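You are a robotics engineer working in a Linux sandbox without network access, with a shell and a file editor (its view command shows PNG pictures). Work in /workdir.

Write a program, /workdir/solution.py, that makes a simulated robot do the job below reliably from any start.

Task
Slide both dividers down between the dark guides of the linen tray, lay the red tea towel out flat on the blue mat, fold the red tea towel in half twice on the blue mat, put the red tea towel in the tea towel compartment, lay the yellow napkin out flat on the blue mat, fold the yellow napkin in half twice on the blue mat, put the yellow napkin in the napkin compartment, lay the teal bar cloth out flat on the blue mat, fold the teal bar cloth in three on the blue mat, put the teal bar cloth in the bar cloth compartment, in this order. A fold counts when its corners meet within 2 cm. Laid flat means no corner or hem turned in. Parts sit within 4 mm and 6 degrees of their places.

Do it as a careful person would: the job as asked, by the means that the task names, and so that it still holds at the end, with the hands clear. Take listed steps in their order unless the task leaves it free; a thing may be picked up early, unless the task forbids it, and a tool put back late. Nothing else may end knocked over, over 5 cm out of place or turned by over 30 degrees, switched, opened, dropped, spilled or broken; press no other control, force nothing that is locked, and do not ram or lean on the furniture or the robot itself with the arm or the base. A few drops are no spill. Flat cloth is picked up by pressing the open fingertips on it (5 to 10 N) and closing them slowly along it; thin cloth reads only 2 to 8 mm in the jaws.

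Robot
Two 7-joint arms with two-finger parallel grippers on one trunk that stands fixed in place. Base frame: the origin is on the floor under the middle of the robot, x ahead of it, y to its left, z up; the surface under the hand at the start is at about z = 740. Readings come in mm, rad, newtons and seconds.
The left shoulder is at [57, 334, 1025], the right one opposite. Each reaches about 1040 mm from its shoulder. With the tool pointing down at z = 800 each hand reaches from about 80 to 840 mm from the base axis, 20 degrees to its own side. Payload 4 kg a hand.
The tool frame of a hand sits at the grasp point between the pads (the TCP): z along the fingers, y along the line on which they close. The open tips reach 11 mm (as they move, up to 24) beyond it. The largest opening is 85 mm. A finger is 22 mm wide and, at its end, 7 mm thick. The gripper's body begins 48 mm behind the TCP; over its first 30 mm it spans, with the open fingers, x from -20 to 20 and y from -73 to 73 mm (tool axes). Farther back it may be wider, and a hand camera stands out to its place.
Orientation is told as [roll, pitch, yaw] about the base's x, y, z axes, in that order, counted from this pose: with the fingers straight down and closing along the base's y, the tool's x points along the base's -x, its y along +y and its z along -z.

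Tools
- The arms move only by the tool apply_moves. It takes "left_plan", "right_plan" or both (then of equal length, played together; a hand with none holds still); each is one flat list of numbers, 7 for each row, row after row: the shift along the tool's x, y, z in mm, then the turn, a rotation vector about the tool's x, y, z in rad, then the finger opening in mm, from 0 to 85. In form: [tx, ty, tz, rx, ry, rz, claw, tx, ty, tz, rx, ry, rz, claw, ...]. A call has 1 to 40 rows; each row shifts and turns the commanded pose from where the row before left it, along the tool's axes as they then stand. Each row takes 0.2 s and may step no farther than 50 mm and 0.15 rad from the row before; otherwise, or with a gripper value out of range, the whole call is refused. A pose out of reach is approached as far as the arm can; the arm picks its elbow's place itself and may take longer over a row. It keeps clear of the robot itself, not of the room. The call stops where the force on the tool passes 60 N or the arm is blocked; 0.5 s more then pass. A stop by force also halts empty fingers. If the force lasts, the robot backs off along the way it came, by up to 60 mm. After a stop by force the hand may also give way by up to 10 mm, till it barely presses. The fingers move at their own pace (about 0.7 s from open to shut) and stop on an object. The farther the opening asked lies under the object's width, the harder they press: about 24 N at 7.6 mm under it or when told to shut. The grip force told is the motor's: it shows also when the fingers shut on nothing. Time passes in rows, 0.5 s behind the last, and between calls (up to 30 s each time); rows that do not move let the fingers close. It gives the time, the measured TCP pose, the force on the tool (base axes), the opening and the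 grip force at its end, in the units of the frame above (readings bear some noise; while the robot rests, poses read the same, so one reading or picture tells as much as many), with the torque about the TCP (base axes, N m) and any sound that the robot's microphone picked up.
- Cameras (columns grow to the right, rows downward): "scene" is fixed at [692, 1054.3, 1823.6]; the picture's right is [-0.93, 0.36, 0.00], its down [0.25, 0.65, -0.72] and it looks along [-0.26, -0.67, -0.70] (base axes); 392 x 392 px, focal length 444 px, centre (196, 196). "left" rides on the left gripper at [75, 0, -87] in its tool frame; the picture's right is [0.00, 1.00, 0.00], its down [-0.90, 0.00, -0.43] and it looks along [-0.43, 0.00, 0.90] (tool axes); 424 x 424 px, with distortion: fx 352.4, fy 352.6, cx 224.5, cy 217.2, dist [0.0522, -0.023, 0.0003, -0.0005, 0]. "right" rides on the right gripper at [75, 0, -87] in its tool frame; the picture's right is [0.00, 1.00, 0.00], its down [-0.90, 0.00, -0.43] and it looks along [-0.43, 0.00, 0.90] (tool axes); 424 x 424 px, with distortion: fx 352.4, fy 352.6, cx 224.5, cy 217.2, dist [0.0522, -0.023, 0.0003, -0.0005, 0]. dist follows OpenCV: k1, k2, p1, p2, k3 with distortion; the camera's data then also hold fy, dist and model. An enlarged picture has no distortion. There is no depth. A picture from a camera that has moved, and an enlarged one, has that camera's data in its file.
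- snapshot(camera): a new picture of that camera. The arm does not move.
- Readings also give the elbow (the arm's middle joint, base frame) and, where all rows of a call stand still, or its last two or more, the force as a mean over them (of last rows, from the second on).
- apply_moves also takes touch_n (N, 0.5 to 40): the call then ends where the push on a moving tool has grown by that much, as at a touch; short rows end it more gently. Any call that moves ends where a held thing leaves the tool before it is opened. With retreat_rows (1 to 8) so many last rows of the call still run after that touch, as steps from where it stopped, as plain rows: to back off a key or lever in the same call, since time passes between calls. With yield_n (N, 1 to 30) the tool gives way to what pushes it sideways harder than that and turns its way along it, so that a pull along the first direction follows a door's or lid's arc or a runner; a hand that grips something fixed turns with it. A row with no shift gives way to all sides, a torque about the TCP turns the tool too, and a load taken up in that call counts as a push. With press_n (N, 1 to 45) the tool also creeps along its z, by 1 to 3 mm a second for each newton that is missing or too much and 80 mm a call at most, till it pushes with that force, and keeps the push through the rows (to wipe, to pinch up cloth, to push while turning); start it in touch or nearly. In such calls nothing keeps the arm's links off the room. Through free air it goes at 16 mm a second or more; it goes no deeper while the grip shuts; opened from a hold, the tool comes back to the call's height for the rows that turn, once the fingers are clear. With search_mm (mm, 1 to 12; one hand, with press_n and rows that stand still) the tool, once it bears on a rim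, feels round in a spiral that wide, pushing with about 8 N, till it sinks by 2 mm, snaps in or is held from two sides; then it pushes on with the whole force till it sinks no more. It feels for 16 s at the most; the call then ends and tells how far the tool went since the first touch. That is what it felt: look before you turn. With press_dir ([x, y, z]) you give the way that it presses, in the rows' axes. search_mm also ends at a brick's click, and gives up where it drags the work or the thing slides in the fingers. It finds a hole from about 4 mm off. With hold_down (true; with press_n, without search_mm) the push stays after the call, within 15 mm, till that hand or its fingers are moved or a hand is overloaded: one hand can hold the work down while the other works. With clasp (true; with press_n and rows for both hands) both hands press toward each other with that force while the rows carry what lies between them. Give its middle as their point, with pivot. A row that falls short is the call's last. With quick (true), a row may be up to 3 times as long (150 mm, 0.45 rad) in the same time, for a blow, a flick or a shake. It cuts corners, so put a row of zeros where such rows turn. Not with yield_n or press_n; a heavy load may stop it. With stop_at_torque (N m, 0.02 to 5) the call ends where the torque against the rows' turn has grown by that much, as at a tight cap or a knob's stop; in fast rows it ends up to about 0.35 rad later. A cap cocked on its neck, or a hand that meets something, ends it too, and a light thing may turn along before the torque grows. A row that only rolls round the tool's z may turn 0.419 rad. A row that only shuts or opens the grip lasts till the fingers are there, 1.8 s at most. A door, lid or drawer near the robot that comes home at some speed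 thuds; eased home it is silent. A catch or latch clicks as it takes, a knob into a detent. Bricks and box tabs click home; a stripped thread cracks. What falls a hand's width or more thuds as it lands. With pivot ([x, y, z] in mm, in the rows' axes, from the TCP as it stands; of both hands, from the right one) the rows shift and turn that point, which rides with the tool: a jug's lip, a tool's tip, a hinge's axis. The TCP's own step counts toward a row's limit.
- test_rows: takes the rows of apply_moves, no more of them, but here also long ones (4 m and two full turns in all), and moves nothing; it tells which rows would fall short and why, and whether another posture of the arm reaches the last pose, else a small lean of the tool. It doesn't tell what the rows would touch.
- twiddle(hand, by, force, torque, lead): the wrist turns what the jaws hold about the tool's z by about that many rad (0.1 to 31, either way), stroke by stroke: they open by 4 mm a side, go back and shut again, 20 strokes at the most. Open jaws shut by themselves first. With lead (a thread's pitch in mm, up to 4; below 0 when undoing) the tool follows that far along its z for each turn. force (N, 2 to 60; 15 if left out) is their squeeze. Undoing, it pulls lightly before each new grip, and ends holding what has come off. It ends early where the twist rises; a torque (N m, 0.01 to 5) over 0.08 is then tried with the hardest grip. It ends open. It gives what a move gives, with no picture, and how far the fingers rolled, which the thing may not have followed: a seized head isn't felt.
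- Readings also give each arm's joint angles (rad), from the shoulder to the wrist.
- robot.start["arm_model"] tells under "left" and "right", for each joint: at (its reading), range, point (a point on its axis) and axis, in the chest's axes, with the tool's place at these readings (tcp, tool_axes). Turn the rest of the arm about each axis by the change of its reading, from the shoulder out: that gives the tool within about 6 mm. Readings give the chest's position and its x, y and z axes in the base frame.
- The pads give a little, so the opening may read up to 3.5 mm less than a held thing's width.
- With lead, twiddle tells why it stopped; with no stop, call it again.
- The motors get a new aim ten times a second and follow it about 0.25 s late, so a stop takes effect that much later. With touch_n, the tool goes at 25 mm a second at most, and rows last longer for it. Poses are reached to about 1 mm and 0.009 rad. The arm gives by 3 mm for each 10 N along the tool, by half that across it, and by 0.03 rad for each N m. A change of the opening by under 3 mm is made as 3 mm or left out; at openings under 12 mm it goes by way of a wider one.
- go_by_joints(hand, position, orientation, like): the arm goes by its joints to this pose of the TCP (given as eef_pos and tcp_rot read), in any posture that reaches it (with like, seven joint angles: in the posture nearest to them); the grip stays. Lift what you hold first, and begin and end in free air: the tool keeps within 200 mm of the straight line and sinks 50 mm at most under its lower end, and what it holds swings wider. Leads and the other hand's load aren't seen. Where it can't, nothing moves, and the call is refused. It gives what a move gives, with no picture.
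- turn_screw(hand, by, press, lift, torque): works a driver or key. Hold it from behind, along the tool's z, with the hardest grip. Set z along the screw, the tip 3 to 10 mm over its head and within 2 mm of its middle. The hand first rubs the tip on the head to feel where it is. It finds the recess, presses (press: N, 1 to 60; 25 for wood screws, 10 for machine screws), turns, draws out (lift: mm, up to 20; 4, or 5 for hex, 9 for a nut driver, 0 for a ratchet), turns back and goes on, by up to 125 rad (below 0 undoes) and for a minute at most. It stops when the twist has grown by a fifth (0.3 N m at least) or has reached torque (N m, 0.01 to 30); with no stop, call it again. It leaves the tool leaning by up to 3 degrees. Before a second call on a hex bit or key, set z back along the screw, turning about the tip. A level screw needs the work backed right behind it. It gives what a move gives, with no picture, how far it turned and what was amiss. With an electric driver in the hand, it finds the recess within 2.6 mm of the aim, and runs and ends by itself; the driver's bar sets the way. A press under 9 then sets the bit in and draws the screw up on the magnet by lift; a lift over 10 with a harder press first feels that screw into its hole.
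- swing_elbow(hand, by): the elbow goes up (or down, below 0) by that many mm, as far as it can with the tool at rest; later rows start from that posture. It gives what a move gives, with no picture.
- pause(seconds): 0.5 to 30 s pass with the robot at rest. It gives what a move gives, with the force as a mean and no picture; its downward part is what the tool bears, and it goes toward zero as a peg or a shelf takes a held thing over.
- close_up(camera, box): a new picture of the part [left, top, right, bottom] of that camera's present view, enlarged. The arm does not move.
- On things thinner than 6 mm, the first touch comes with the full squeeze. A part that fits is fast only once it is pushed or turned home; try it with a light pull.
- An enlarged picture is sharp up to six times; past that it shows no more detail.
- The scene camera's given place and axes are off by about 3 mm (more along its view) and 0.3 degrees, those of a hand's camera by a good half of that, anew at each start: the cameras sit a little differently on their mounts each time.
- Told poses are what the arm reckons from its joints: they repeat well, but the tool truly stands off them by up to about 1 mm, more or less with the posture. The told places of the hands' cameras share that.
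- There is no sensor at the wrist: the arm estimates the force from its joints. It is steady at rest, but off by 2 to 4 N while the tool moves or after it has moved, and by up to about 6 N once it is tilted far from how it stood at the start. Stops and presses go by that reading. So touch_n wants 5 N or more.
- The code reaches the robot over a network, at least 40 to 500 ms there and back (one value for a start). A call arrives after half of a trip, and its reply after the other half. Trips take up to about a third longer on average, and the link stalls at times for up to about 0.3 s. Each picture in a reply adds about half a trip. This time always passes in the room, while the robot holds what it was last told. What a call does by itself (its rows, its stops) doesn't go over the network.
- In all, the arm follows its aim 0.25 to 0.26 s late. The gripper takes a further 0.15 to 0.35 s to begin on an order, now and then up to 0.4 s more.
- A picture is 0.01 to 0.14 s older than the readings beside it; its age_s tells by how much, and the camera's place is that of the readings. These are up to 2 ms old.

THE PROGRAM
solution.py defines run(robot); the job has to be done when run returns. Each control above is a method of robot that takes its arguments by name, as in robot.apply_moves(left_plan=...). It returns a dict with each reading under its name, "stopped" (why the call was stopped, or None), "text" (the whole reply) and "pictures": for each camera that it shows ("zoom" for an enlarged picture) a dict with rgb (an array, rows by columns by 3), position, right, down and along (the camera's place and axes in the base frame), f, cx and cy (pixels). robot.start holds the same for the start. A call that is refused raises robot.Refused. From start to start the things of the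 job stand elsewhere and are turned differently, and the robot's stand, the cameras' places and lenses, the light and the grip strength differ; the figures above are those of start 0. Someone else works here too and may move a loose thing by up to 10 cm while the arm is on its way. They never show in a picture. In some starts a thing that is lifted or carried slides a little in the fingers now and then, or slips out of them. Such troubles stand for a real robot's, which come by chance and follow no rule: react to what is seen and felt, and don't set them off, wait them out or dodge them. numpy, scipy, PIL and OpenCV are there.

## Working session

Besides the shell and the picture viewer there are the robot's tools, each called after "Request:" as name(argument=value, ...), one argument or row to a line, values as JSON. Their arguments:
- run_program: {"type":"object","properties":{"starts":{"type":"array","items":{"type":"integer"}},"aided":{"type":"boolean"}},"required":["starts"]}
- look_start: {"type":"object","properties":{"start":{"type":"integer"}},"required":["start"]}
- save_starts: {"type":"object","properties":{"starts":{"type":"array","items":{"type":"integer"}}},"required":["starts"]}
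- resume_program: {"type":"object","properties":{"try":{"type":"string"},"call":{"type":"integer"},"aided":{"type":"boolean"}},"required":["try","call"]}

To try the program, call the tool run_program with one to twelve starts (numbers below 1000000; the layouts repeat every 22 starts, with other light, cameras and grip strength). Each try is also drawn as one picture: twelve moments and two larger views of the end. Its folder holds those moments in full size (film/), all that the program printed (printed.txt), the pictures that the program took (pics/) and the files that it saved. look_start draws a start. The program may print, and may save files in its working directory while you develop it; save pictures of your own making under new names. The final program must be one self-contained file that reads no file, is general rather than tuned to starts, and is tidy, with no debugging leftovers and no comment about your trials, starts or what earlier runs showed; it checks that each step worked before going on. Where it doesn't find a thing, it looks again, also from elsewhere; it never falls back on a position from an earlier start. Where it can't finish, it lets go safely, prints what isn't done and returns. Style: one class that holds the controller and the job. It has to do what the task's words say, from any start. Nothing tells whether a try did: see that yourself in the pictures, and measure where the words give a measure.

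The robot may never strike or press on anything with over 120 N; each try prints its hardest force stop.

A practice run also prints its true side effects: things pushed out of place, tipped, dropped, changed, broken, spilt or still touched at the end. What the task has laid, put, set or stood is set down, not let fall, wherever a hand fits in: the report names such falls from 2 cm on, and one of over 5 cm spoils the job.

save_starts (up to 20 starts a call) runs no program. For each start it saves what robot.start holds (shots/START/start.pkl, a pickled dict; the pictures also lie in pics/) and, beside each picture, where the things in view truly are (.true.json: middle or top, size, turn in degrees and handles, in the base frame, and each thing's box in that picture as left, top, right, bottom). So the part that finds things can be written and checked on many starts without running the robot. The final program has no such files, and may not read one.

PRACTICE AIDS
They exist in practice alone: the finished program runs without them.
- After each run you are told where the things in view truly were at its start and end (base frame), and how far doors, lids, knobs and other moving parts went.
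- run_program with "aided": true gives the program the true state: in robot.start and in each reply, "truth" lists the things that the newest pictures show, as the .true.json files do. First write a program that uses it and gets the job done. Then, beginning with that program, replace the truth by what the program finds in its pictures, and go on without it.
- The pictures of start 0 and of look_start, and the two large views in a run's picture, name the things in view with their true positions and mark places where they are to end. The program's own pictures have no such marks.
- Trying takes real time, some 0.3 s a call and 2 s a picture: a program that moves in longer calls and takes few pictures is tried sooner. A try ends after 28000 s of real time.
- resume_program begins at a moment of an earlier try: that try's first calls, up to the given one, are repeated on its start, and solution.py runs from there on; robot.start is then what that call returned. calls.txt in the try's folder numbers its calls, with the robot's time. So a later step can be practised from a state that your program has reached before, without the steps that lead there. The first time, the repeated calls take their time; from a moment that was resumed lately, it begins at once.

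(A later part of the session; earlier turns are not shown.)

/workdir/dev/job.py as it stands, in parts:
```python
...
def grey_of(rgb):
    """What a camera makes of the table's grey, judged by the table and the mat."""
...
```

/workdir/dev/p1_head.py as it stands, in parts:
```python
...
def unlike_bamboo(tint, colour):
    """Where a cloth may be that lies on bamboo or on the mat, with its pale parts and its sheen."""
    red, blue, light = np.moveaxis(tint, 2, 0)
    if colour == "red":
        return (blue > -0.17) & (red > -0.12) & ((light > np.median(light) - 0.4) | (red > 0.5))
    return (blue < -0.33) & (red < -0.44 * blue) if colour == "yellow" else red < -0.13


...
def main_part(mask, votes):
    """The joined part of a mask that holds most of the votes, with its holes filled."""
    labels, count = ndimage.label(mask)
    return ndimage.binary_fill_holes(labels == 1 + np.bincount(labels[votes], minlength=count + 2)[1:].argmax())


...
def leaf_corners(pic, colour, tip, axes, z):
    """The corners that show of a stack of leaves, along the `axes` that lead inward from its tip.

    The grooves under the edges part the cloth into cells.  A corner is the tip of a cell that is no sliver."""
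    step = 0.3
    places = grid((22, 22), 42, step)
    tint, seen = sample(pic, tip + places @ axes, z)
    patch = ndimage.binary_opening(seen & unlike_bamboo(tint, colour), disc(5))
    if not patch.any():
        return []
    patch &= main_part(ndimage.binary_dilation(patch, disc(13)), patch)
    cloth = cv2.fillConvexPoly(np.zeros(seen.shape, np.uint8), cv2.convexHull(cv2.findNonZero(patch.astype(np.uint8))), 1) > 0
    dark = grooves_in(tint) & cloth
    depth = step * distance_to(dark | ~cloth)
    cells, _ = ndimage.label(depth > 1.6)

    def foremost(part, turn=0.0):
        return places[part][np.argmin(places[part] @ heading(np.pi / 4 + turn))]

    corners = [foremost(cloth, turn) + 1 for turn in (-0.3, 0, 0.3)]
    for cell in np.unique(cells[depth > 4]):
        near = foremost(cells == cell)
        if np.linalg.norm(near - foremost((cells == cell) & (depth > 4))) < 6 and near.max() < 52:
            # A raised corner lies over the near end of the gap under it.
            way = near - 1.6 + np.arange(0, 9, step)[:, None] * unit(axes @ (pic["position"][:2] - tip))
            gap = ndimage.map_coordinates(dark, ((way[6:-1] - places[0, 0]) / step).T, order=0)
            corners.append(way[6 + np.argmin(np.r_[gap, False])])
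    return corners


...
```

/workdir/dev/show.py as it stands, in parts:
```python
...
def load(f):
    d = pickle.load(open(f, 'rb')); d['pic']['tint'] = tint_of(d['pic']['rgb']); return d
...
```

```bash
cd /workdir; cat dev/dbg.py; cat dev/corn4.py; cat solution.py; cat dev/build.sh dev/sum2.sh
```

```text
"""Logging wrapper around the job class (development only)."""
import os, time, pickle, traceback, functools
import numpy as np
import job
from job import *
np.set_printoptions(precision=2, suppress=True, linewidth=200)
def short(v):
        if 'outline' in v: return f"<shape area {v['area']} whole {v['whole']} mid {np.round(v['middle'])}>"
        if 'rgb' in v: return '<pic>'
        return '{' + ', '.join(f'{k}: {short(x)}' for k, x in v.items()) + '}'
    if isinstance(v, (list, tuple)): return '[' + ', '.join(short(x) for x in v[:8]) + ']'
    if isinstance(v, (float, np.floating)): return f'{v:.2f}'
    return str(v)
class Spy:
    def __init__(s, robot, owner): s._r = robot; s._o = owner; s.start = robot.start; s.Refused = robot.Refused; s.calls = 0
    def __getattr__(s, name):
        f = getattr(s._r, name)
        def call(**kw):
            s.calls += 1
            if 'open_in_air' in s._o.stack and 'lay_out' not in s._o.stack and time.time() - s._o.t0 > s._o.limit: raise TimeUp
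            try: r = f(**kw)
            except s.Refused as e:
                s._o.log('REFUSED', name, e); raise
            if r.get('pictures') and r.get('truth'): s._o.truth = r['truth']
            if name not in ('snapshot', 'close_up'):
                notes = [l[:170] for l in r['text'].split('\n') if not l.startswith(('left_', 'right_', 'time_s', 'chest', 'every row')) and 'joints allow' not in l]
                n = max([len(kw.get(h + '_plan', [])) // 7 for h in HANDS])
                hs = [h for h in HANDS if h + '_plan' in kw or kw.get('hand') == h]
                st = [f"{h[0]}{np.round(r[h + '_eef_pos']).astype(int)} w{r[h + '_gripper_width']} F{np.round(r[h + '_force'], 1)} j{np.round(r[h + '_joint angles'], 1)}" for h in hs if h + '_eef_pos' in r]
                if 'press_n' in kw or 'touch_n' in kw: st += [f"M{np.round(r[h + '_moment'], 2)} R{np.round(np.array(r[h + '_tcp_rot'][:2]) * 1000)} G{r[h + '_grasp_force']}" for h in hs]
                if 'time_s' in r: s._o.now = r['time_s']
                s._o.log('    .', name[:5], n, {k: v for k, v in kw.items() if k in ('touch_n', 'press_n', 'quick', 'yield_n', 'search_mm')} or '', *st, *notes)
            return r
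        return call
TRACE = "choose_corner take_tip do_cloth is_put_away hang_up take_corner hand_over trace_hem lay_out open_in_air find_cloth scoop lift_in_half fold_end_over fold_in_three carry_strip slide carry find_mat fetch drag_out lay_by_two stretch pinch look_at_mat spread fold fold_over give_up_hold put_away fit_divider tray_at dividers_in take_divider stand_divider turn_on_edge slide_in is_seated tray_has_moved".split()
class Debug(LinenJob):
    def __init__(s, robot):
        s.limit = 1e9; s.t0 = time.time(); s.now = 0; s.truth = robot.start.get('truth'); s.nshot = 0; s.depth = 0; s.stack = []
        super().__init__(Spy(robot, s))
        for name in dir(LinenJob):
            if name in TRACE: setattr(s, name, s.traced(name, getattr(s, name)))
    def traced(s, name, f):
        def g(*a, **k):
            s.log('>', name, *[short(x[0] if isinstance(x, list) and x and isinstance(x[0], dict) else x) for x in a]); s.stack.append(name)
            try: r = f(*a, **k)
            finally: s.stack.pop()
            if name == 'look_at_mat' and r:
                s.log('  T', s.true(a[0], True))
                with open(f'look{s.nshot:03d}.pkl', 'wb') as fh: pickle.dump(dict(colour=a[0], shape={k: v for k, v in r.items() if k != 'pic'}, truth=s.true(a[0]), level=s.level, mat=s.mat, shots=(s.nshot - 1, s.nshot)), fh)
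            if name == 'look_at_mat' and r:
                q, m = quad_of(r['outline']); s.log('  Q', np.round(q).astype(int).tolist(), 'sides', np.round(np.linalg.norm(q - np.roll(q, 1, 0), axis=1)), 'misfit %.1f' % m, 'blunt', np.array([np.linalg.norm(r['outline'] - c, axis=1).min() for c in q]).round(1))
            elif r is not None: s.log('<', name, short(r))
            return r
        return g
    def true(s, name, brief=False):
        r = [t for t in s.truth or [] if name in t['name']]
        if not r: return None
        return (r[0].get('lies_open'), r[0].get('top_z'), np.array(r[0]['own_corners']).astype(int).tolist()) if brief else r[0]
    def log(s, *a):
        with open('log.txt', 'a') as f: print(f"[{getattr(getattr(s, 'robot', None), 'calls', 0):3d} {s.now:5.0f} {time.time() - s.t0:4.0f}]", *a, file=f)
    def develop(s, pic, camera):
        out = super().develop(pic, camera); s.nshot += 1
        with open(f"shot{s.nshot:03d}_{s.stack[-1] if s.stack else ''}.pkl", 'wb') as f:
            pickle.dump(dict(pic={k: v for k, v in out.items() if k != 'tint'}, truth=s.truth, level=s.level, mat=s.mat, pose={h: s.pose(h) for h in HANDS}), f)
        return out
def start_number(): return int(os.getcwd().split('start')[-1].split('_')[0])
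def guarded(c, f):
    try: f()
    except Exception as e:
        c.log('EXC', traceback.format_exc()); print('EXC', repr(e))

def save_state(c):
    with open('state.pkl', 'wb') as f: pickle.dump({k: getattr(c, k) for k in ('mat', 'mat_turn', 'level', 'mount', 'tray', 'obstacles')}, f)
def load_state(c, run):
    c.__dict__.update({k: v for k, v in pickle.load(open(f'/workdir/runs/{run}/state.pkl', 'rb')).items() if k != 'tray_in_scene'}); c.tray_as_shown = c.tray

def peek(c, tag, cams):
    import cv2
    ims = []
    for cam in cams:
        r = c.robot.snapshot(camera=cam); ims.append(cv2.resize(r['pictures'][cam]['rgb'], (424, 424)))
    c.npeek = getattr(c, 'npeek', 0) + 1
    if len(cams) == 1 and cams[0] in HANDS:
        p = r['pictures'][cams[0]]; u = np.array([p['right'][2], p['down'][2]])
        if np.linalg.norm(u) > .45: ims = [np.ascontiguousarray(np.rot90(ims[0], int(np.round(np.arctan2(u[0], -u[1]) / (np.pi / 2)))))]
    im = np.clip(np.vstack(ims) * 1.3, 0, 255).astype(np.uint8); cv2.putText(im, tag, (5, 20), 0, .7, (255, 255, 255), 2)
    cv2.imwrite(f'peek{c.npeek:02d}.png', im[..., ::-1])

def zoom(c, hand, P, tag, half=55, yaw=None, lean=0.5, height=60):
    """Close look at point P from a slant."""
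    import cv2
    yaw = SIDE[hand] * OUTWARD if yaw is None else yaw
    cam = -heading(yaw)
    pose = pose_at(np.asarray(P[:2]) + cam * 75, c.level + height, yaw, lean * cam)
    c.travel(eased({hand: pose})[0], 85)
    r = c.robot.snapshot(camera=hand); pic = r['pictures'][hand]
    u = project(pic, np.array([P[0], P[1], c.level + 5.]))
    s = half * pic['f'] / np.linalg.norm(pic['position'] - [P[0], P[1], c.level])
    M = np.array([[2 * s / 424, 0, u[0] - s], [0, 2 * s / 424, u[1] - s]])
    im = cv2.warpAffine(pic['rgb'], M, (424, 424), flags=cv2.WARP_INVERSE_MAP | cv2.INTER_CUBIC)
    c.npeek = getattr(c, 'npeek', 0) + 1
    im = np.clip(im * 1.3, 0, 255).astype(np.uint8); cv2.putText(im, tag, (5, 25), 0, .9, (255, 255, 255), 2)
    cv2.imwrite(f'peek{c.npeek:02d}.png', im[..., ::-1])
def corners(c, colour, cam='scene'):
    c.robot.snapshot(camera=cam); return np.array(c.true(colour)['own_corners'])
def shear(q):
    a = q[1] - q[0] + q[2] - q[3]; b = q[3] - q[0] + q[2] - q[1]; return np.degrees(np.arcsin(unit(a[:2]) @ unit(b[:2])))
def report(c, colour, tag):
    s = c.look_at_mat(colour); T = c.true(colour); P = np.array(T['own_corners']); q = quad_of(s['outline'])[0]
    d = np.linalg.norm(P[:, None, :2] - P[None, :, :2], axis=2)
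    c.log('RES', tag, P.astype(int).tolist(), 'top', T['top_z'], 'open', T['lies_open'], 'shear %.1f' % shear(q) if T['lies_open'] > .7 else np.sort(d + 999 * np.eye(4), 1)[:, 0].round() if T['lies_open'] > .4 else d.max().round())
    return q
def pk(c, colour, tag, cams=HANDS): peek(c, tag, cams); c.log('PK', tag, c.true(colour, True), c.width('left'), c.width('right'))
X, Y = np.array([1., 0]), np.array([0, 1.])
def truth_setup(c, robot):
    def rect(t): return cv2.boxPoints((tuple(t['centre'][:2]), tuple(t['size'][:2]), t['yaw']))
    T = {t['name']: t for t in robot.start['truth']}
    c.obstacles = [rect(T[k]) for k in ('divider rest',) if k in T] + [rect(t) for t in robot.start['truth'] if t['name'] == 'bamboo divider']
    for h in HANDS: c.take_posture(h)
    c.find_mat(); c.tray = c.tray_as_shown = np.r_[c.mat + [85, -420], 764, 0, 0, 0]; save_state(c)
def final(c, colour):
    c.travel(c.view_poses(['right'], c.compartment(colour), 30, 200), 85); pk(c, colour, 'view', ['right'])
    P = np.array(c.true(colour)['own_corners']); c.log('RES put', P.astype(int).tolist(), np.linalg.norm(P[:, None, :2] - P[None, :, :2], axis=2).max().round(), np.linalg.norm(P[:, None] - P[None], axis=2).max().round())
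def hooks(c, colour, tags):
    def hook(tag):
        step = c.stack[0] if c.stack else ''
        if (step, tag) in tags or tag in tags: pk(c, colour, step[:5] + ' ' + tag, ['right' if step == 'carry' else 'left'])
        return True
    c.hook = hook

def local(c, hand):
    P = np.array(c.true(c.colour)['own_corners']); p = c.pose(hand); L = (P - p[:3]) @ axes_of(p); k = np.linalg.norm(L, axis=1).argmin()
    return f"{hand[0]} w{c.width(hand)} c{k} {np.round(L[k]).astype(int).tolist()}"
def air_hooks(c, colour, peeks=('at tip', 'enter', 'down')):
    c.colour = colour
    def hook(tag, *a):
        if tag == 'view':
            with open(f'view{c.nshot:03d}.pkl', 'wb') as f: pickle.dump(a, f)
        elif tag == 'tip':
            P = np.array(c.true(colour)['own_corners']); k = np.linalg.norm(P - a[0], axis=1).argmin()
            c.log('RES tip', a[0].round(), 'c%d' % k, 'err', (a[0] - P[k]).round(), 'miss %.1f mf %.2f cost %.2f risk %.2f turn %.2f' % a[1:], 'z', np.sort(P[:, 2]).round())
        elif tag == 'choice': c.log('RES', tag, *[short(x) for x in a])
        elif tag == 'taut': peek(c, tag, HANDS); c.log('RES taut', short(a[0]), *[local(c, h) for h in HANDS])
        elif tag in ('at tip', 'slid', 'enter', 'over', 'down'):
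            cam = a[0] if a else 'scene'
            if tag in peeks: peek(c, tag, [cam])
            elif tag == 'slid':
                c.log('RES slid', c.width(cam), round(c.pose(cam)[1] - c.pose(OTHER[cam])[1])); return True
            else: return True
            c.log('RES', tag, *[local(c, h) for h in (HANDS if tag in ('down', 'over') else [OTHER[cam]] if tag == 'enter' else [cam])], c.true(colour, True))
        return True
    c.hook = hook


class TimeUp(Exception): pass
def flow_hooks(c, limit, peeks=('at tip', 'down', 'in', 'end')):
    """Hooks for whole-flow batches; no new spreading attempt begins after the limit."""
    def spread_of(P, pairs=False):
        d = np.linalg.norm(P[:, None, :2] - P[None, :, :2], axis=2)
        return np.sort(d + 999 * np.eye(4), 1)[:, 0].round() if pairs else d.max().round()
    def hook(tag, *a):
        colour = getattr(c, 'colour', None)
        if tag == 'view':
            with open(f'view{c.nshot:03d}.pkl', 'wb') as f: pickle.dump(a, f)
        elif tag == 'tip':
            P = np.array(c.true(colour)['own_corners']); k = np.linalg.norm(P - a[0], axis=1).argmin()
            c.log('tip', a[0].round(), 'c%d' % k, 'err', (a[0] - P[k]).round(), 'miss %.1f mf %.2f cost %.2f risk %.2f turn %.2f' % a[1:], 'z', np.sort(P[:, 2]).round())
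        elif tag in ('choice', 'flaws', 'pinched', 'shut', 'loose'): c.log('RES', tag, *[short(x) for x in a])
        elif tag == 'taut': c.log('RES taut', short(a[0]))
        elif tag == 'slid': c.log('slid', c.width(a[0]), round(c.pose(a[0])[1] - c.pose(OTHER[a[0]])[1]))
        elif tag == 'ends': c.log('RES ends', *[short(np.round(x).astype(int).tolist()) for x in a], c.true(colour, True))
        elif tag == 'held': c.log('RES held', a[0], c.width(a[0]), c.reading[a[0] + '_grasp_force'])
        elif tag == 'put':
            P = np.array(c.true(colour)['own_corners']); c.log('RES put', colour, *[short(x) for x in a], c.true(colour, True), 'spread', spread_of(P))
        elif tag == 'stage':
            T = c.true(colour); P = np.array(T['own_corners']) if T else np.zeros((4, 3))
            c.log('RES stage', colour, a[0] if a[1] is not None else 'none', c.true(colour, True), 'pairs', spread_of(P, True), 'spread', spread_of(P))
        if c.truth is not None and 'scoop' in c.stack and tag in ('shut', 'raised', 'pinned', 'held') and tag not in peeks:
            c.robot.snapshot(camera='scene'); c.log('PK', 0, 'scoop', tag, c.true(colour, True))
        if c.truth is not None and 'lift_in_half' in c.stack and tag == 'shut':
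            for cam in HANDS: peek(c, 'shut %.1f' % c.width(cam), [cam])
            c.log('PK', c.npeek, 'half shut', c.true(colour, True))
        if tag in peeks and c.truth is not None:
            step = c.stack[-1] if tag != 'in' else c.stack[-2]
            cams = [a[0]] if a else HANDS if tag == 'down' else ['right' if step == 'carry' else 'left']
            for cam in cams: peek(c, f'{step[:7]} {tag}', [cam])
            c.log('PK', c.npeek, step, tag, *[local(c, h) for h in cams], c.true(colour, True))
        return True
    c.hook = hook; c.limit = limit
    inner, do = c.open_in_air, c.do_cloth
    def open_in_air(shape, colour):
        if time.time() - c.t0 > limit - 360: raise TimeUp
        return inner(shape, colour)
    def do_cloth(colour):
        c.colour = colour; return do(colour)
    c.open_in_air, c.do_cloth = open_in_air, do_cloth

def counter(name='/workdir/dev/count.txt'):
    n = int(open(name).read()) if os.path.exists(name) else 0
    open(name, 'w').write(str(n + 1)); return n
def watch_pinch(c, cam):
    inner = c.work_fingers
    def work_fingers(*a):
        inner(*a); peek(c, 'pinched', [cam]); c.log('PK', c.npeek, 'pinched', c.width(OTHER[cam]), c.true(c.colour, True))
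    c.work_fingers = work_fingers

def drop_test(c, n):
    """Let one divider fall into the tray on purpose, to practise getting it out."""
    rng = np.random.default_rng(n); inner, state = c.slide_in, dict(calls=0)
    def slide_in(hold, seat, yaw):
        state['calls'] += 1
        if state['calls'] != 1 + n % 2: return inner(hold, seat, yaw)
        off = np.r_[rng.uniform(-25, 25), [0, 5, -8, 25, 60, 12][n // 2 % 6], 85]
        c.bring_divider('right', hold, seat + off, yaw + rng.normal(0, 0.06)); c.set_fingers(['right'], 9, 9, 30); c.nudge(['right'], [0, 0, 50]); c.grip['right'] = 0; c.set_fingers(['right'], 0)
        return False
    c.slide_in = slide_in

def corner_views(c, colour, tag):
    """Close pictures of the stack of corners, saved with the truth."""
    P = np.array(c.true(colour)['own_corners']); C = P.mean(0); out = []
    for az, lean in ((0, 0.0), (-0.5, 0.45)):
        yaw = -OUTWARD + az; cam = -heading(yaw)
        pose = pose_at(C[:2] + cam * (14 + 95 * lean), c.level + 75, yaw, lean * cam)
        c.travel(eased({'right': pose})[0], 85)
        pic = c.robot.snapshot(camera='right')['pictures']['right']
        u = project(pic, C); h = 48 * pic['f'] / np.linalg.norm(pic['position'] - C)
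        box = [int(v) for v in np.clip([u[0] - h, u[1] - h, u[0] + h, u[1] + h], 0, 423)]
        z = c.robot.close_up(camera='right', box=box)['pictures']['zoom']
        out.append((pic, z))
    c.ncorner = getattr(c, 'ncorner', 0) + 1
    pickle.dump(dict(pics=out, truth=c.true(colour), colour=colour, tag=tag, level=c.level, mount=c.mount), open(f'corner{c.ncorner:02d}.pkl', 'wb'))
    c.log('RES corner', c.ncorner)
class Again(Exception): pass
def carry_trials(c, n, variants):
    """Carry the folded cloth again and again, back onto the mat."""
    state = dict(k=n)
    c.compartment = lambda colour: np.array([455., c.mat[1] + dict(red=120, yellow=50)[colour] - 130])
    def put_away(colour, quad):
        corner_views(c, colour, 'fold')
        for k in range(7):
            if time.time() - c.t0 > c.limit: raise TimeUp
            quad = c.facing(quad, LEFTWARD); room = quad[2:, 1].mean() - footprint(c.tray, TRAY)[:, 1].max(); ok = False
            if room < 160: c.slide('left', quad[:2].mean(0) - 30 * LEFTWARD, quad[1] - quad[0], (178 - room) * LEFTWARD)
            else:
                state['k'] += 1; v = variants(state['k']); c.variant = dict(v, floor=0); c.log('RES variant', k, v); c.hook('stage', 2, quad)
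                ok = c.carry(colour, quad, AHEAD)
            c.unwind(); shape = c.look_at_mat(colour)
            if shape is None: break
            quad = quad_of(shape['outline'])[0]; P = np.array(c.true(colour)['own_corners'])
            if ok: c.hook('put', [excess_of(shape['outline'], np.array(CLOTHS[colour]['size']) / 2)]); corner_views(c, colour, 'put')
            c.last_seen = shape
            if np.linalg.norm(P[:, None, :2] - P[None, :, :2], axis=2).max() > 42: break
        raise Again
    c.put_away = put_away
from corn import *
def spread_in(pic, colour, tip, axes, z, dbg):
    tips = np.array(leaf_corners(pic, colour, tip, axes, z)).reshape(-1, 2)
    dbg.update(lines=grooves_in(sample(pic, tip + grid((22, 22), 42, 0.3) @ axes, z)[0]), tips=tips)
    return np.linalg.norm(tips[:, None] - tips, axis=2).max() if len(tips) else np.inf
if __name__ == '__main__':
    D = [d for d in load() if d['colour'] in sys.argv[1]]; ims = []; view = int(sys.argv[2]); R = []
    for d in D:
        P = np.array(d['truth']['own_corners'], float)
        sp = np.linalg.norm(P[:, None, :2] - P[None, :, :2], axis=2).max()
        if sp > 70 or len(sys.argv) > 3 and d["name"] not in sys.argv[3]: continue
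        z = d['pics'][view][1]; pic = LinenJob.remounted(dict(z, tint=tint_of(z['rgb']), clear=np.ones((424, 424), np.uint8)), d['mount']['right'])
        pic['clear'][[0, -1]] = pic['clear'][:, [0, -1]] = 0
        tip = P[:, :2].min(0); dbg = {}
        est = spread_in(pic, d['colour'], tip, np.eye(2), d['level'] + 4, dbg)
        im, px = __import__('show').top(pic, tip + 22, 42, d['level'] + 4, 0.3)
        im[dbg['lines']] = (0, 0, 255)
        for p in P: cv2.circle(im, px(p), 4, (255, 0, 255), 1)
        for p in dbg['tips']: cv2.circle(im, px(p + tip), 2, (0, 255, 0), -1)
        cv2.putText(im, f"{d['name']} {sp:.0f} est {est:.0f}", (3, 14), 0, .5, (0, 255, 0)); ims.append(im)
        R.append((round(sp, 1), round(est, 1), d['name'] + d['colour'][0]))
    print(*['%s %s %s;' % r for r in sorted(R)]); tile(ims, 6)
import sys; sys.path.insert(0, '/workdir/dev')
from dbg import *
def run(robot):
    n = start_number(); c = Debug(robot); flow_hooks(c, 2350, peeks=('at tip', 'down', 'in'))
    scoops = [dict(gap=12), dict(gap=7), dict(over=14), dict(unpinch=1, gap=10), dict()]
    carry_trials(c, n, lambda k: dict(scoops[k % 5], low=int(k % 3 > 0), inset=[36, 50][k // 2 % 2]))
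    def go():
        truth_setup(c, robot); c.tray_has_moved = lambda: False
        try:
            while True:
                try: c.do_cloth('red' if n % 12 in (0, 2, 5, 7, 9) else 'yellow')
                except Again: pass
        except TimeUp: c.log('RES time up')
    guarded(c, go)
#!/bin/bash
cd /workdir/dev && cat p[0-9]_*.py > job.py && python3 -c "import job"
#!/bin/bash
# sum2.sh RUN starts... : compact flow summary
r=$1; shift
for n in "$@"; do echo "=== $n"; python3 - /workdir/runs/${r}_start$n/log.txt <<'PY'
import sys, re
out = []; on = False; fl = ''
for l in open(sys.argv[1]):
    m = re.match(r'\[ *(\d+) +(\d+) +\d+\] (.*)', l)
    if not m: continue
    c, t, s = m.groups()
    if s.startswith('> do_cloth'): on = True; out.append(f'\n{t} {s[11:]}:')
    if not on: continue
    if s.startswith('> open_in_air'): out.append(f'\n  [{c}/{t}] air')
    elif s.startswith('< hang_up'): out.append('hang' + s[10])
    elif s.startswith('RES choice'): out.append('tip' + ('!' if 'sure: True' in s else '?'))
    elif s.startswith('< take_tip False'): out.append('MISS')
    elif s.startswith('< hand_over False'): out.append('OVERFAIL')
    elif s.startswith('> trace_hem'): out.append('tr')
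    elif s.startswith('< trace_hem'): out[-1] += '=' + s[12:15]
    elif s.startswith('< lay_out'): out.append('lay' + s[10])
    elif s.startswith('> give_up'): out.append('giveup')
    elif 'left the tool' in s: out.append('LEFT')
    elif s.startswith('RES flaws'): fl += s[10:].replace(' ', '')
    elif s.startswith('RES stage'):
        w = s.split(); out.append(f"\n     [{c}/{t}] S{w[3]} {w[4][1:-1]} {fl} {s[s.index('pairs'):]}"); fl = ''
    elif s.startswith('RES pinched'): out.append('p' + s[12:].replace(' ', ''))
    elif s.startswith('RES held'): out.append('held' + s.split()[3])
    elif s.startswith('> slide '): out.append('slide')
    elif s.startswith('RES put'): out.append('PUT ' + s[s.index('['):s.index(']') + 1] + ' ' + s[s.index('spread'):])
    elif s.startswith(('EXC', 'REFUSED', 'RES time')): out.append(s[:80])
print(' '.join(out))
PY
done
```

```bash
cd /workdir; cat dev/corn.py dev/show.py; cat dev/p3_tray.py
```

```text
import sys, glob, pickle, numpy as np, cv2
sys.path.insert(0, '/workdir/dev')
from job import *
from show import tile
def load(g='076_*'):
    out = []
    for f in sorted(glob.glob(f'/workdir/runs/{g}/corner*.pkl')):
        d = pickle.load(open(f, 'rb')); d['name'] = f.split('/')[-2][-3:] + '/' + f[-6:-4]; out.append(d)
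    return out
if __name__ == '__main__':
    D = load(); d = D[0]
    print(d.keys(), d['truth'].keys() if isinstance(d['truth'], dict) else type(d['truth']))
    for p, z in d['pics']: print(p['rgb'].shape, z['rgb'].shape, p['position'], z['f'], p['f'], z.keys())
import sys, glob, pickle, os
sys.path.insert(0, '/workdir/dev')
import numpy as np, cv2
import job
from job import *
def load(f):
    d = pickle.load(open(f, 'rb')); d['pic']['tint'] = tint_of(d['pic']['rgb']); return d
def top(pic, middle, half=220, z=744., step=1.0):
    P = grid(middle, half, step)
    u = project(pic, np.dstack([P, np.full(P.shape[:2], z)])).astype(np.float32) - .5
    im = cv2.remap(pic['rgb'], u, None, cv2.INTER_LINEAR)
    im = np.clip(im * 1.35, 0, 255).astype(np.uint8)
    return im, lambda p: (int(round((p[1] - P[0, 0, 1]) / step)), int(round((p[0] - P[0, 0, 0]) / step)))
def shot(d, n): return load(glob.glob(f'{d}/shot{n:03d}_*.pkl')[0])
def look(f, half=220, step=1.25, label=True):
    L = pickle.load(open(f, 'rb')); d = os.path.dirname(f); sh = L['shape']
    im, px = top(shot(d, L['shots'][0])['pic'], sh['middle'], half, step=step)
    for p in sh['outline'][::5]: cv2.circle(im, px(p), 0, (255, 255, 255))
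    for c in sh.get('corners', []):
        cv2.circle(im, px(c['tip']), 2, (0, 255, 0), -1); x, y = px(c['tip'] - 26 * c['inward'])
        h = c.get('height')
        if label: cv2.putText(im, f"{np.degrees(c['angle']):.0f} h{'-' if h is None else int(h)}", (x - 20, y + 3), 0, .36, (0, 255, 0))
    if L['truth']:
        for j, p in enumerate(L['truth']['own_corners']):
            cv2.circle(im, px(p), 5, (255, 0, 255), 1); cv2.putText(im, str(j), (px(p)[0] + 5, px(p)[1]), 0, .36, (255, 120, 255))
    cv2.putText(im, f"{os.path.basename(d)} {os.path.basename(f)[4:7]} {L['truth'] and L['truth']['lies_open']}", (3, 12), 0, .4, (255, 255, 0))
    return im
def tile(ims, cols, out='/workdir/dev/v.png'):
    ims = list(ims); ims += [ims[0] * 0] * (-len(ims) % cols)
    cv2.imwrite(out, np.vstack([np.hstack(ims[k:k + cols]) for k in range(0, len(ims), cols)])[..., ::-1])
if __name__ == '__main__':
    tile([look(f, step=float(sys.argv[2])) for f in sys.argv[3:]], int(sys.argv[1]))

    # ------------------------------------------------------------------ the tray and its dividers

    def tray_patch(self, pic, places):
        """The tray's patch on a grid of places, without narrow things beside it (None without it), and the grid's seen part."""
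        patch, seen = patch_of(pic, "bamboo", places, self.level + 46)
        if patch is None:
            return None, seen
        step = places[1, 0, 0] - places[0, 0, 0]
        core = patch & (distance_to(~patch & seen) * step > 66)
        near = distance_to(core) * step < 96
        return (patch & near if (patch & near).sum() * step ** 2 > 35000 else None), seen & (near | ~patch)

    def tray_in_scene(self):
        """The tray's box as the scene camera shows it."""
        pic, places = self.picture("scene"), grid(self.tray[:2], 400, 2.0)
        patch, seen = self.tray_patch(pic, places)
        views = [view_of(pic, np.zeros_like(seen) if patch is None else patch, seen, places, self.level + 46)]
        boxes = [fit_box(views, self.tray, TRAY, [0, 1, 3], scales) for scales in ((3,), (40, 12, 4))]
        return max(boxes, key=lambda box: (np.abs(off_box(views, box, TRAY)) < 5).sum())

    def tray_has_moved(self):
        corners = box_corners(self.tray_in_scene(), TRAY)
        return all(np.abs(corners - box_corners(box, TRAY)).max() > 22 for box in (self.tray, self.tray_as_shown))

    def in_tray(self, along, height):
        return self.tray[:3] + [*along * heading(self.tray[3]), height - TRAY[2] / 2]

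    def tray_at(self, middle):
        """The tray's box from a close look at a place, or None; its dark guides tell which way round it stands."""
        for _ in range(3):
            places, views, pics, covered = grid(middle, 420), [], [], []
            for shift, yaw in ((-40, -OUTWARD), (40, np.pi - OUTWARD)):
                self.travel(eased({"right": pose_at(middle + [0, shift], self.level + 400, yaw)})[0], 85)
                pics.append(self.picture("right"))
                patch, seen = self.tray_patch(pics[-1], places)
                if patch is None:
                    return None
                views.append(view_of(pics[-1], patch, seen, places, self.level + 46))
                covered.append(places[patch])
            centre, size, turn = cv2.minAreaRect(np.vstack(covered).astype(np.float32))
            tray = np.array([*centre, self.level + 22, np.radians(turn + 90 * (size[0] < size[1])), 0, 0])
            tray = fit_box(views, tray, TRAY, [0, 1, 3], (15, 4))
            if np.linalg.norm(tray[:2] - middle) < 50 and (np.abs(off_box(views, tray, TRAY)) < 3).mean() > 0.6:
                posts = np.array([[slot + a, b] for slot in SLOTS for a in (-7, 7) for b in (-136, 136)]) @ box_axes(tray)[:2, :2].T
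                light = [np.median([sample(pic, (tray[:2] + way * posts)[None], tray[2])[0][0, :, 2] for pic in pics]) for way in (1, -1)]
                return tray + [0, 0, 0, np.pi * (light[0] > light[1]), 0, 0]
            middle = tray[:2]
        return None

    def find_tray(self):
        for middle in self.sightings(lambda pic, places: self.tray_patch(pic, places)[0]):
            self.tray = self.tray_at(middle)
            if self.tray is not None:
                self.tray_as_shown = self.tray_in_scene()
                return
        raise Stuck("the linen tray is not to be seen")

    def strips_in(self, pic, places):
        """The long patches of bamboo outside the tray on a grid of places, and the grid's seen part."""
        tint, seen = sample(pic, places, self.level + 24)
        step = places[1, 0, 0] - places[0, 0, 0]
        off_tray = off_box([(pic["position"], self.level + 24, places.reshape(-1, 2))], self.tray, TRAY).reshape(seen.shape)
        seen &= off_tray > 4 + 4 * step
        yellow = colour_masks(tint, "yellow")[1] & seen & (tint[..., 2] > np.log(60))
        seen &= distance_to(ndimage.binary_opening(yellow)) * step > 30
        bamboo = colour_masks(tint, "bamboo")[0]
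        shaded = self.on_mat(places, -20) & (tint[..., 1] < 0.02) & (distance_to(bamboo) * step < 18)
        labels = ndimage.label((bamboo | shaded) & seen, np.ones((3, 3)))[0]
        long = [k + 1 for k, spans in enumerate(ndimage.find_objects(labels)) if max(s.stop - s.start for s in spans) * step > 60]
        return np.where(np.isin(labels, long), labels, 0), seen

    def dividers_in(self, pics, middle):
        """The boxes of the dividers that the pictures show."""
        places, views, guesses, found = grid(middle, 280, 0.8), [], [], []
        for pic in pics:
            labels, seen = self.strips_in(pic, places)
            views.append(view_of(pic, labels > 0, seen, places, self.level + 24))
            for label in np.unique(labels)[1:]:
                centre, size, turn = cv2.minAreaRect(places[labels == label].astype(np.float32))
                yaw = np.radians(turn + 90 * (size[0] < size[1]))
                if max(size) > 200:
                    guesses += [np.array([*centre + across * normal(heading(yaw)), self.level + z, yaw, 0, roll])
                                for across in np.arange(-(min(size) // 16), min(size) // 16 + 1) * 8
                                for z, roll in ((22, 0), (21, np.pi / 2), (3, np.pi / 2), (16, 1), (16, -1))]

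        def worth(box, leeway):
            off = off_box(views, box, DIVIDER)
            return (np.abs(off) < leeway).sum() - 2 * (off < -2 * leeway).sum()

        while guesses and len(found) < 2:
            guesses.sort(key=lambda box: -worth(box, 4))
            box = max((fit_box(views, box, DIVIDER, list(range(6)), (6, 1.5)) for box in guesses[:6]), key=lambda box: worth(box, 1.5))
            if worth(box, 1.5) < 60 * len(pics):
                break
            if abs(wrapped(box[5], np.pi)) < 0.2 and abs(box[4]) < 0.05:
                upright = np.r_[box[:2], self.level + (20 if self.on_mat(box[:2]) else 24), box[3], 0, 0]
                box = fit_box(views, upright, DIVIDER, [0, 1, 3], (2,))
            slid = box + np.arange(-16, 16.1, 0.5)[:, None] * np.r_[box_axes(box)[:, 0], 0, 0, 0]
            worths = np.array([worth(box, 2) for box in slid])
            box = np.average(slid, 0, np.exp((worths - worths.max()) / 4))
            found.append(box)
            views = without(views, off_box(views, box, DIVIDER) < 3)
        return found

    def divider_in_tray(self, filled):
        """The box of a divider that lies loose in the tray, in a list that is empty without one."""
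        pics = []
        for shift in (-130, 0, 130):
            self.travel(eased({"right": pose_at(self.tray[:2] + [shift, 20], self.level + 330, -OUTWARD)})[0], 85)
            pics.append(self.picture("right"))
        along = np.r_[heading(self.tray[3]), 0]
        for pic, slot in itertools.product(pics, filled):
            seated = box_corners(np.r_[self.in_tray(slot, 28), self.tray[3] + np.pi / 2, 0, 0], DIVIDER + [0, 5, 4])
            cv2.fillConvexPoly(pic["clear"], cv2.convexHull(np.round(project(pic, seated)).astype(np.int32)), 0)

        def contrast(box, shifts):
            """How clearly a box's long edges show, for each shift along the tray."""
            corners, total = box_corners(box, DIVIDER), 0
            edges = corners[:4, None] + np.linspace(0.1, 0.9, 17)[:, None] * (corners[4:] - corners[:4])[:, None]
            points = edges[edges[:, 8, 2].argsort()] + shifts[:, None, None, None] * along
            for pic in pics:
                tints, seen = zip(*[sample(pic, points[..., :2].reshape(-1, 17, 2) + way * along[:2], points[..., 2].reshape(-1, 17)) for way in (1.3, -1.3)])
                steps = np.sort((tints[0] - tints[1])[..., 2] * np.all(seen, 0))
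                clear = np.tanh(np.maximum(steps[:, 5], -steps[:, -6]).clip(0) / 0.05).reshape(-1, 4)
                total = total + clear[:, 2:].sum(1) + clear[np.arange(len(shifts)), np.linalg.norm(points[:, :2, 8] - pic["position"], axis=2).argmin(1)]
            return total

        shifts, found = np.arange(-205, 205, 1.5), []
        for (height, pitch, roll), turn in itertools.product(LIES, np.arange(-0.3, 0.31, 0.015)):
            box = np.r_[self.in_tray(0, height), self.tray[3] + np.pi / 2 + turn, pitch, roll]
            worths = contrast(box, shifts)
            found.append((worths.max(), box + np.r_[shifts[worths.argmax()] * along, 0, 0, 0]))
        worth, box = max(found, key=lambda option: option[0])
        self.hook("loose", worth, box)
        return [box] * bool(worth > 3.2)

    def find_dividers(self, near):
        """The dividers that are not in the tray, sought first at a place if one is given."""
        def spotted(pic, places):
            labels = self.strips_in(pic, places)[0] * (np.linalg.norm(places - self.mat, axis=2) < 560)
            labels *= places[..., 0] > self.mat[0] - MAT_SIZE[0] / 2
            return main_part(labels, labels > 0) if labels.any() else None

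        for middle in itertools.chain([] if near is None else [near], self.sightings(spotted)):
            for _ in range(2):
                pics = []
                for shift in (-110, 30):
                    self.travel(self.view_poses(HANDS, middle + [shift, 0], 110, 290), 85)
                    pics += [self.picture(hand) for hand in HANDS]
                found = self.dividers_in(pics, middle)
                if not found:
                    break
                if np.linalg.norm(found[0][:2] - middle) < 90:
                    return found
                middle = found[0][:2]
        raise Stuck("a divider is not to be seen")

    @staticmethod
    def lie_of(box):
        """Whether a divider stands on its edge, and its axis that points up."""
        axes = box_axes(box)
        standing = bool(abs(axes[2, 2]) > 0.8)
        up = axes[:, 2 if standing else 1]
        return standing, up * np.sign(up[2])

    @staticmethod
    def holding(hold, centre, yaw, tilt=0.0):
        """The pose of a hand that holds a divider on edge, off its middle and leaning along it."""
        offset, lean = hold
        return pose_at(centre[:2] + offset * heading(yaw), centre[2] + 2 - offset * tilt, yaw, (lean + tilt) * heading(yaw))

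    def plan_hold(self, hand, box, goal, across):
        """How a hand can take a divider from its box to a goal: (cost, hold, pose that takes it, yaw at the goal), or None."""
        standing, up = self.lie_of(box)
        options = sorted((abs(offset) / 130 + abs(lean) + 12 * tip, (offset, lean), tip)
                         for offset, lean, tip in itertools.product((0, 40, -40, 80, -80), (0, 0.2, -0.2, 0.4, -0.4), (0, 0.06, 0.12, 0.2)))
        for (cost, hold, tip), yaw, later in itertools.product(options, yaws_across(hand, box[:2], normal(heading(box[3]))),
                                                               yaws_across(hand, goal[:2], across)):
            side = normal(heading(yaw))
            tip *= np.sign(side @ (SHOULDER[hand] - box[:3])[:2])
            take = shifted(self.holding(hold, box[:3] - 9 * (not standing) * up, yaw, up[:2] @ heading(yaw)),
                           [*22 * tip * side * standing, 0, 0, *side * (tip + np.arcsin(side @ up[:2]) * (not standing))])
            poses = [shifted(pose, [0, 0, z]) for pose in (take, self.holding(hold, goal, later)) for z in (0, 75)]
            if all(faults({hand: pose}).max() < 6 and wrist_room(hand, pose) > 0.25 for pose in poses):
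                return cost, hold, take, later
        return None

    def take_divider(self, hand, box, pose):
        """Grip a divider and draw it up.  True if the hand has it."""
        standing = self.lie_of(box)[0]
        opening, width = (26, DIVIDER[1]) if standing else (56, DIVIDER[2])
        if not self.travel(eased({hand: shifted(pose, [0, 0, 110]), OTHER[hand]: self.rest_pose(OTHER[hand])})[0], opening):
            return False
        pic, places = self.picture(hand), grid(box[:2], 150, 0.8)
        labels, seen = self.strips_in(pic, places)
        outlined = (np.abs(off_box([view_of(pic, labels > 0, seen, places, self.level + 24)], box, DIVIDER)) < 3).sum()
        if outlined < 50 and depth_in(footprint(self.tray, TRAY), box[:2]) < 0:
            return False
        self.move({hand: shifted(pose, [0, 0, 30])})
        if not self.move({hand: pose}, step=6, touch_n=7):
            if self.pose(hand)[2] > pose[2] + 9:
                return False
            self.nudge([hand], [0, 0, 3])
        self.set_fingers([hand], 0)
        if abs(self.width(hand) - width) > 5:
            self.let_go([hand], opening)
            return False
        return self.move({hand: shifted(pose, [0, 0, 45])}, eased({hand: at_height(pose, self.level + 105)})[0], step=25) and self.holds([hand])

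    def bring_divider(self, hand, hold, centre, yaw):
        """Carry the held divider level to a place."""
        now = self.pose(hand)
        first = now[:3] - [*hold[0] * heading(now[3]), 0]
        return self.move(*[eased({hand: self.holding(hold, first + share * (centre - first), now[3] + share * (yaw - now[3]))})[0]
                           for share in np.linspace(0, 1, 2 + int(abs(yaw - now[3]) / 0.5))[1:]])

    def stand_divider(self, hand, hold, spot, yaw):
        """Set the held divider down on its edge.  True if it was brought there."""
        pose = self.holding(hold, spot, yaw)
        brought = self.bring_divider(hand, hold, spot + [0, 0, 85], yaw) and self.move({hand: shifted(pose, [0, 0, 35])})
        if brought:
            self.move({hand: shifted(pose, [0, 0, -8])}, step=5, touch_n=8)
            self.set_fingers([hand], 0, 0, 0, press_n=5)
        self.let_go([hand], 30)
        return brought

    def turn_on_edge(self, giver, offset, spot):
        """Pass a divider that is held flat to the other hand, which takes it by its faces; gives that hand's hold."""
        taker = OTHER[giver]
        centre, along = spot + [0, 0, 90], np.array([1., 0.])
        yaws = {hand: yaws_across(hand, centre[:2], normal(along))[0] for hand in HANDS}
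        grips = {giver: offset * heading(yaws[giver])}
        grips[taker] = grips[giver] - 70 * np.copysign(1, grips[giver] @ along) * along
        ups = {hand: np.array([0, SIDE[hand], 1]) / np.sqrt(2) for hand in HANDS}

        def at(hand, back):
            tips = centre + [*grips[hand], 0] + back * ups[hand]
            return pose_at(tips, tips[2], yaws[hand], (0, SIDE[hand] * np.pi / 4))

        self.set_fingers([taker], 40)
        if not (self.move({giver: at(giver, -5)}) and self.move({taker: at(taker, 150)}, {taker: at(taker, 40)})
                and self.move({taker: at(taker, 2)}, step=6, touch_n=7)):
            return None
        self.set_fingers([taker], 0)
        if not self.holds([taker]):
            return None
        self.set_fingers([giver], 60)
        self.move({giver: at(giver, 150)}, {giver: self.rest_pose(giver)})
        return grips[taker] @ heading(yaws[taker]), 0.0

    def slide_in(self, hold, seat, yaw):
        """Lower the held divider between its guides, one end first.  True if it is home."""
        def at(shift, height, tilt):
            return {"right": self.holding(hold, seat + [*shift * heading(yaw), height], yaw, tilt)}

        if not (self.bring_divider("right", hold, seat + [0, 0, 85], yaw) and self.move(at(-1.5, 62, 0.07))) or self.tray_has_moved():
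            return False
        for first in (-1.5, -5.5):
            self.move(at(first, 39, 0.07), step=5, touch_n=8)
            if self.pose("right")[2] < at(first, 44, 0.07)["right"][2]:
                break
            self.move(at(first, 58, 0.07), at(first - 4, 58, 0.07))
        self.move(at(first, 39, 0.07))
        free = self.force("right")
        for shift in np.arange(first + 1.5, 9, 1.25):
            self.move(at(shift, 39, 0.07))
            if (free - self.force("right"))[:2] @ heading(yaw) > 4:
                break
        shift = (self.pose("right")[:2] - at(0, 39, 0.07)["right"][:2]) @ heading(yaw) - 2.2
        self.move(at(shift, 39, 0.07), at(shift, 24, 0), at(shift, -8, 0), step=5, touch_n=9)
        if self.holds(["right"]):
            self.set_fingers(["right"], 0, 0, 0, press_n=8)
        if self.holds(["right"]) and self.pose("right")[2] > seat[2] + 12:
            self.nudge(["right"], [0, 0, 60], step=25)
            return False
        self.let_go(["right"], 26)
        if not self.is_seated(seat, yaw):
            return False
        self.tray[:2] += np.clip(shift, -3, 3) * heading(yaw)
        return True

    def is_seated(self, seat, yaw):
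        """Feel whether a divider's top edge is level with the rim near both of its ends."""
        self.unwind()
        for way in (1, -1):
            pose = self.holding((90 * way, 0), seat + [0, 0, DIVIDER[2] / 2 - 2], yaw)
            self.travel(eased({"right": shifted(pose, [0, 0, 45])}, 20)[0], 0)
            missed = self.move(eased({"right": shifted(pose, [0, 0, -7])}, 20)[0], step=5, touch_n=8)
            height = self.pose("right")[2] - pose[2]
            self.nudge(["right"], [0, 0, 50])
            if missed or abs(height) > 4.5:
                return False
        return True

    def fit_divider(self, slot):
        """Bring a divider from wherever it is, and however it lies, between the guides of a slot."""
        spot = np.array([self.mat[0], np.clip(-60, self.mat[1] - 90, self.mat[1] + 90), self.level + 20])
        near, lost, drawn = None, False, False
        for attempt in range(16):
            self.unwind()
            if attempt % 4 == 3 or self.tray_has_moved():
                self.find_tray()
            seat, across = self.in_tray(slot, 28), heading(self.tray[3])
            loose = lost and self.divider_in_tray(SLOTS[:SLOTS.index(slot)])
            found = loose or self.find_dividers(near)
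            if len(found) == 2 and not self.obstacles:
                self.obstacles = [footprint(np.r_[(found[0] + found[1])[:3] / 2, found[0][3], 0, 0], np.array([180, 100, 20]))]
            box = min(found, key=lambda box: box[0] + 200 * (not self.lie_of(box)[0]))
            near, standing = box[:2], self.lie_of(box)[0]
            crowding = max([depth_in(rest, near) + 36 for rest in self.obstacles], default=0)
            drawn = not (standing or drawn) and box[2] < self.level + 7 and crowding > 0
            if drawn:
                aside = normal(heading(box[3]))
                self.slide(HANDS[int(near[1] < 0)], near, heading(box[3]), (crowding + 6) * aside * np.sign(aside @ (near - self.obstacles[0].mean(0))))
                continue
            errands = [("right", seat, 0)] * (standing and not loose) + [("left", spot, 1), ("right", spot, 1.1)]
            plans = [(plan[0] + price, hand, goal, *plan[1:]) for hand, goal, price in errands
                     for plan in [self.plan_hold(hand, box, goal, across)] if plan]
            if not plans:
                raise Stuck("a divider is out of reach")
            _, hand, goal, hold, pose, yaw = min(plans, key=lambda plan: plan[0])
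            if not self.take_divider(hand, box, pose):
                lost = depth_in(footprint(self.tray, TRAY), near) > -60 and attempt % 3 != 0
                continue
            if not standing:
                hold, hand = self.turn_on_edge(hand, hold[0], spot), OTHER[hand]
                yaw = yaws_across(hand, spot[:2], across)[0]
                if hold is None:
                    self.give_up_hold(HANDS)
                    near, lost = spot[:2], False
                    continue
            if goal is seat and self.slide_in(hold, seat, yaw):
                return
            lost = not (self.holds([hand]) and self.stand_divider(hand, hold, spot, yaw))
            near = None if lost else spot[:2]
        raise Stuck("a divider does not go between its guides")
```

```bash
cd /workdir/dev; python3 - <<'E'
s=open('p1_head.py').read()
s=s.replace('''        return (blue > -0.17) & (red > -0.12) & ((light > np.median(light) - 0.4) | (red > 0.5))
    return (blue < -0.33) & (red < -0.44 * blue) if colour == "yellow" else red < -0.13
''','''        return (blue > -0.125 - 0.1 * np.maximum(red - 0.3, 0)) & (red > -0.12) & ((light > np.median(light) - 0.4) | (red > 0.5))
    return (blue < -0.3) & (red < 0.08 - 0.26 * blue) if colour == "yellow" else red < -0.13
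''')
s=s.replace('''    cells, _ = ndimage.label(depth > 1.6)

    def foremost''','''    cores, count = ndimage.label(depth > 4)

    def foremost''')
s=s.replace('''    for cell in np.unique(cells[depth > 4]):
        near = foremost(cells == cell)
        if np.linalg.norm(near - foremost((cells == cell) & (depth > 4))) < 6 and near.max() < 52:
''','''    for core in range(1, count + 1):
        gaps = np.linalg.norm(places - foremost(cores == core), axis=2)
        near = foremost(main_part((depth > 1.6) & (gaps < 9), gaps < 1))
        if np.linalg.norm(near - foremost(cores == core)) < 6 and near.max() < 52:
''')
open('p1_head.py','w').write(s)
E
./build.sh; python3 corn4.py yellow,red 1
```

```text
5.1 6.0 146/03r; 6.3 8.3 152/01y; 6.7 4.4 149/01r; 7.2 7.9 146/02r; 9.4 3.4 153/01r; 10.2 11.6 146/01r; 12.0 12.0 150/01y; 12.0 15.2 154/05y; 12.2 11.7 145/04y; 13.2 17.4 154/01y; 14.0 18.3 153/02r; 14.4 15.8 147/02y; 14.8 17.7 151/01r; 15.1 18.0 145/01y; 15.2 16.6 147/01y; 16.0 17.2 151/03r; 16.0 17.7 151/04r; 16.1 19.0 151/02r; 17.0 16.8 146/04r; 18.4 23.8 153/03r; 19.1 29.8 151/05r; 20.0 19.2 152/02y; 20.2 24.2 154/02y; 20.4 24.0 154/06y; 20.5 17.1 145/03y; 20.6 19.0 155/01y; 21.0 23.7 146/05r; 22.2 26.1 152/03y; 28.2 31.1 155/02y; 29.0 29.5 155/03y; 30.9 36.0 155/05y; 31.3 32.6 146/06r; 33.1 13.5 149/03r; 34.9 38.1 152/04y; 35.0 38.8 154/03y; 36.3 39.3 155/04y; 37.5 27.4 155/06y; 39.3 41.1 147/03y; 40.0 42.0 155/07y; 41.4 44.6 147/04y; 42.5 47.4 153/04r; 45.2 43.6 150/02y; 46.5 51.9 147/05y; 64.2 26.2 149/04r;
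```

```bash
cd /workdir/dev; cat > greys.py <<'E'
from show import *
for d in sorted(glob.glob('/workdir/runs/075_*'))[:12:2]:
    G = {}
    for f in sorted(glob.glob(d + '/shot*.pkl')):
        p = pickle.load(open(f, 'rb'))['pic']
        if p['camera'] == 'right': G.setdefault(f.split('shot')[1][4:-4], []).append(grey_of(p['rgb']))
    ref = G['find_mat'][-1]
    print(d[-3:], ref.round(3), *[f"{k[:8]}:{np.round(np.median(np.array(v) - ref, 0) * 100).astype(int)}/{np.abs(np.array(v) - ref).max() * 100:.0f}" for k, v in G.items()])
E
python3 greys.py; cat t7.py | head -50
```

```text
132 [ 0.092 -0.075] find_mat:[0 0]/0 tray_at:[0 0]/0 fit_divi:[0 0]/0 take_div:[0 0]/0 choose_c:[0 0]/0 look_at_:[0 0]/0 fold_end:[0 0]/0 is_put_a:[0 0]/0 find_clo:[0 0]/0
134 [ 0.101 -0.077] find_mat:[0 0]/0 tray_at:[0 0]/1 fit_divi:[0 0]/1 take_div:[0 0]/1 choose_c:[0 0]/0 look_at_:[0 0]/0
136 [ 0.034 -0.025] find_mat:[0 0]/0 tray_at:[0 0]/0 fit_divi:[0 0]/0 take_div:[0 0]/0 choose_c:[0 0]/0 look_at_:[0 0]/0
138 [ 0.093 -0.068] find_mat:[0 0]/0 tray_at:[0 0]/0 fit_divi:[0 0]/0 take_div:[0 0]/1 choose_c:[0 0]/0 look_at_:[0 0]/0 fold_end:[0 0]/0 is_put_a:[0 0]/0
140 [ 0.028 -0.054] find_mat:[0 0]/0 tray_at:[0 0]/0 fit_divi:[0 0]/0 take_div:[0 0]/0 choose_c:[0 0]/0 look_at_:[0 0]/0 fold_end:[0 0]/0 is_put_a:[0 0]/0 find_clo:[0 0]/0
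142 [ 0.064 -0.066] find_mat:[0 0]/0 tray_at:[0 0]/1 fit_divi:[0 0]/1 take_div:[0 0]/0 choose_c:[0 0]/0 look_at_:[0 0]/0
from fake import *
for mat, V in (([440, 10], dict(gap=7, low=1)), ([440, 210], dict(over=14, low=1, inset=36)), ([490, -140], dict(unpinch=1, gap=10, low=1)), ([390, 10], {})):
    c = Fake(mat); c.variant = V; print(mat); c.tray_has_moved = lambda: False; c.is_put_away = lambda *a: True; c.width = lambda h: max(c.grip[h], 3.5)
    c.shape_in = lambda *a: dict(middle=c.q.mean(0), outline=np.vstack([np.linspace(c.q[k], c.q[(k + 1) % 4], 100) for k in range(4)])); c.picture = lambda cam: None
    def rect(mid, sx, sy): return c.mat + mid + np.array([[-1, -1], [1, -1], [1, 1], [-1, 1]]) * [sx / 2, sy / 2]
    for colour, w, d in (('red', 412, 273), ('yellow', 275, 275)):
        c.lift_in_half(rect([-20, 14], d, w), AHEAD); y = min(230 - w / 2, 50)
        c.q = rect([-77, y], d / 2, w); c.fold_end_over(colour, c.q, AHEAD)
        c.q = rect([-20, -94 + w / 4], d / 2, w / 2); print(c.put_away(colour, c.q)); c.show(); c.worst = {}
        old = c.compartment; c.compartment = lambda colour: np.array([455., c.mat[1] + dict(red=120, yellow=50)[colour] - 130]); print(c.put_away(colour, c.q), c.P['right'].round(1)); c.compartment = old; c.worst = {}
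```

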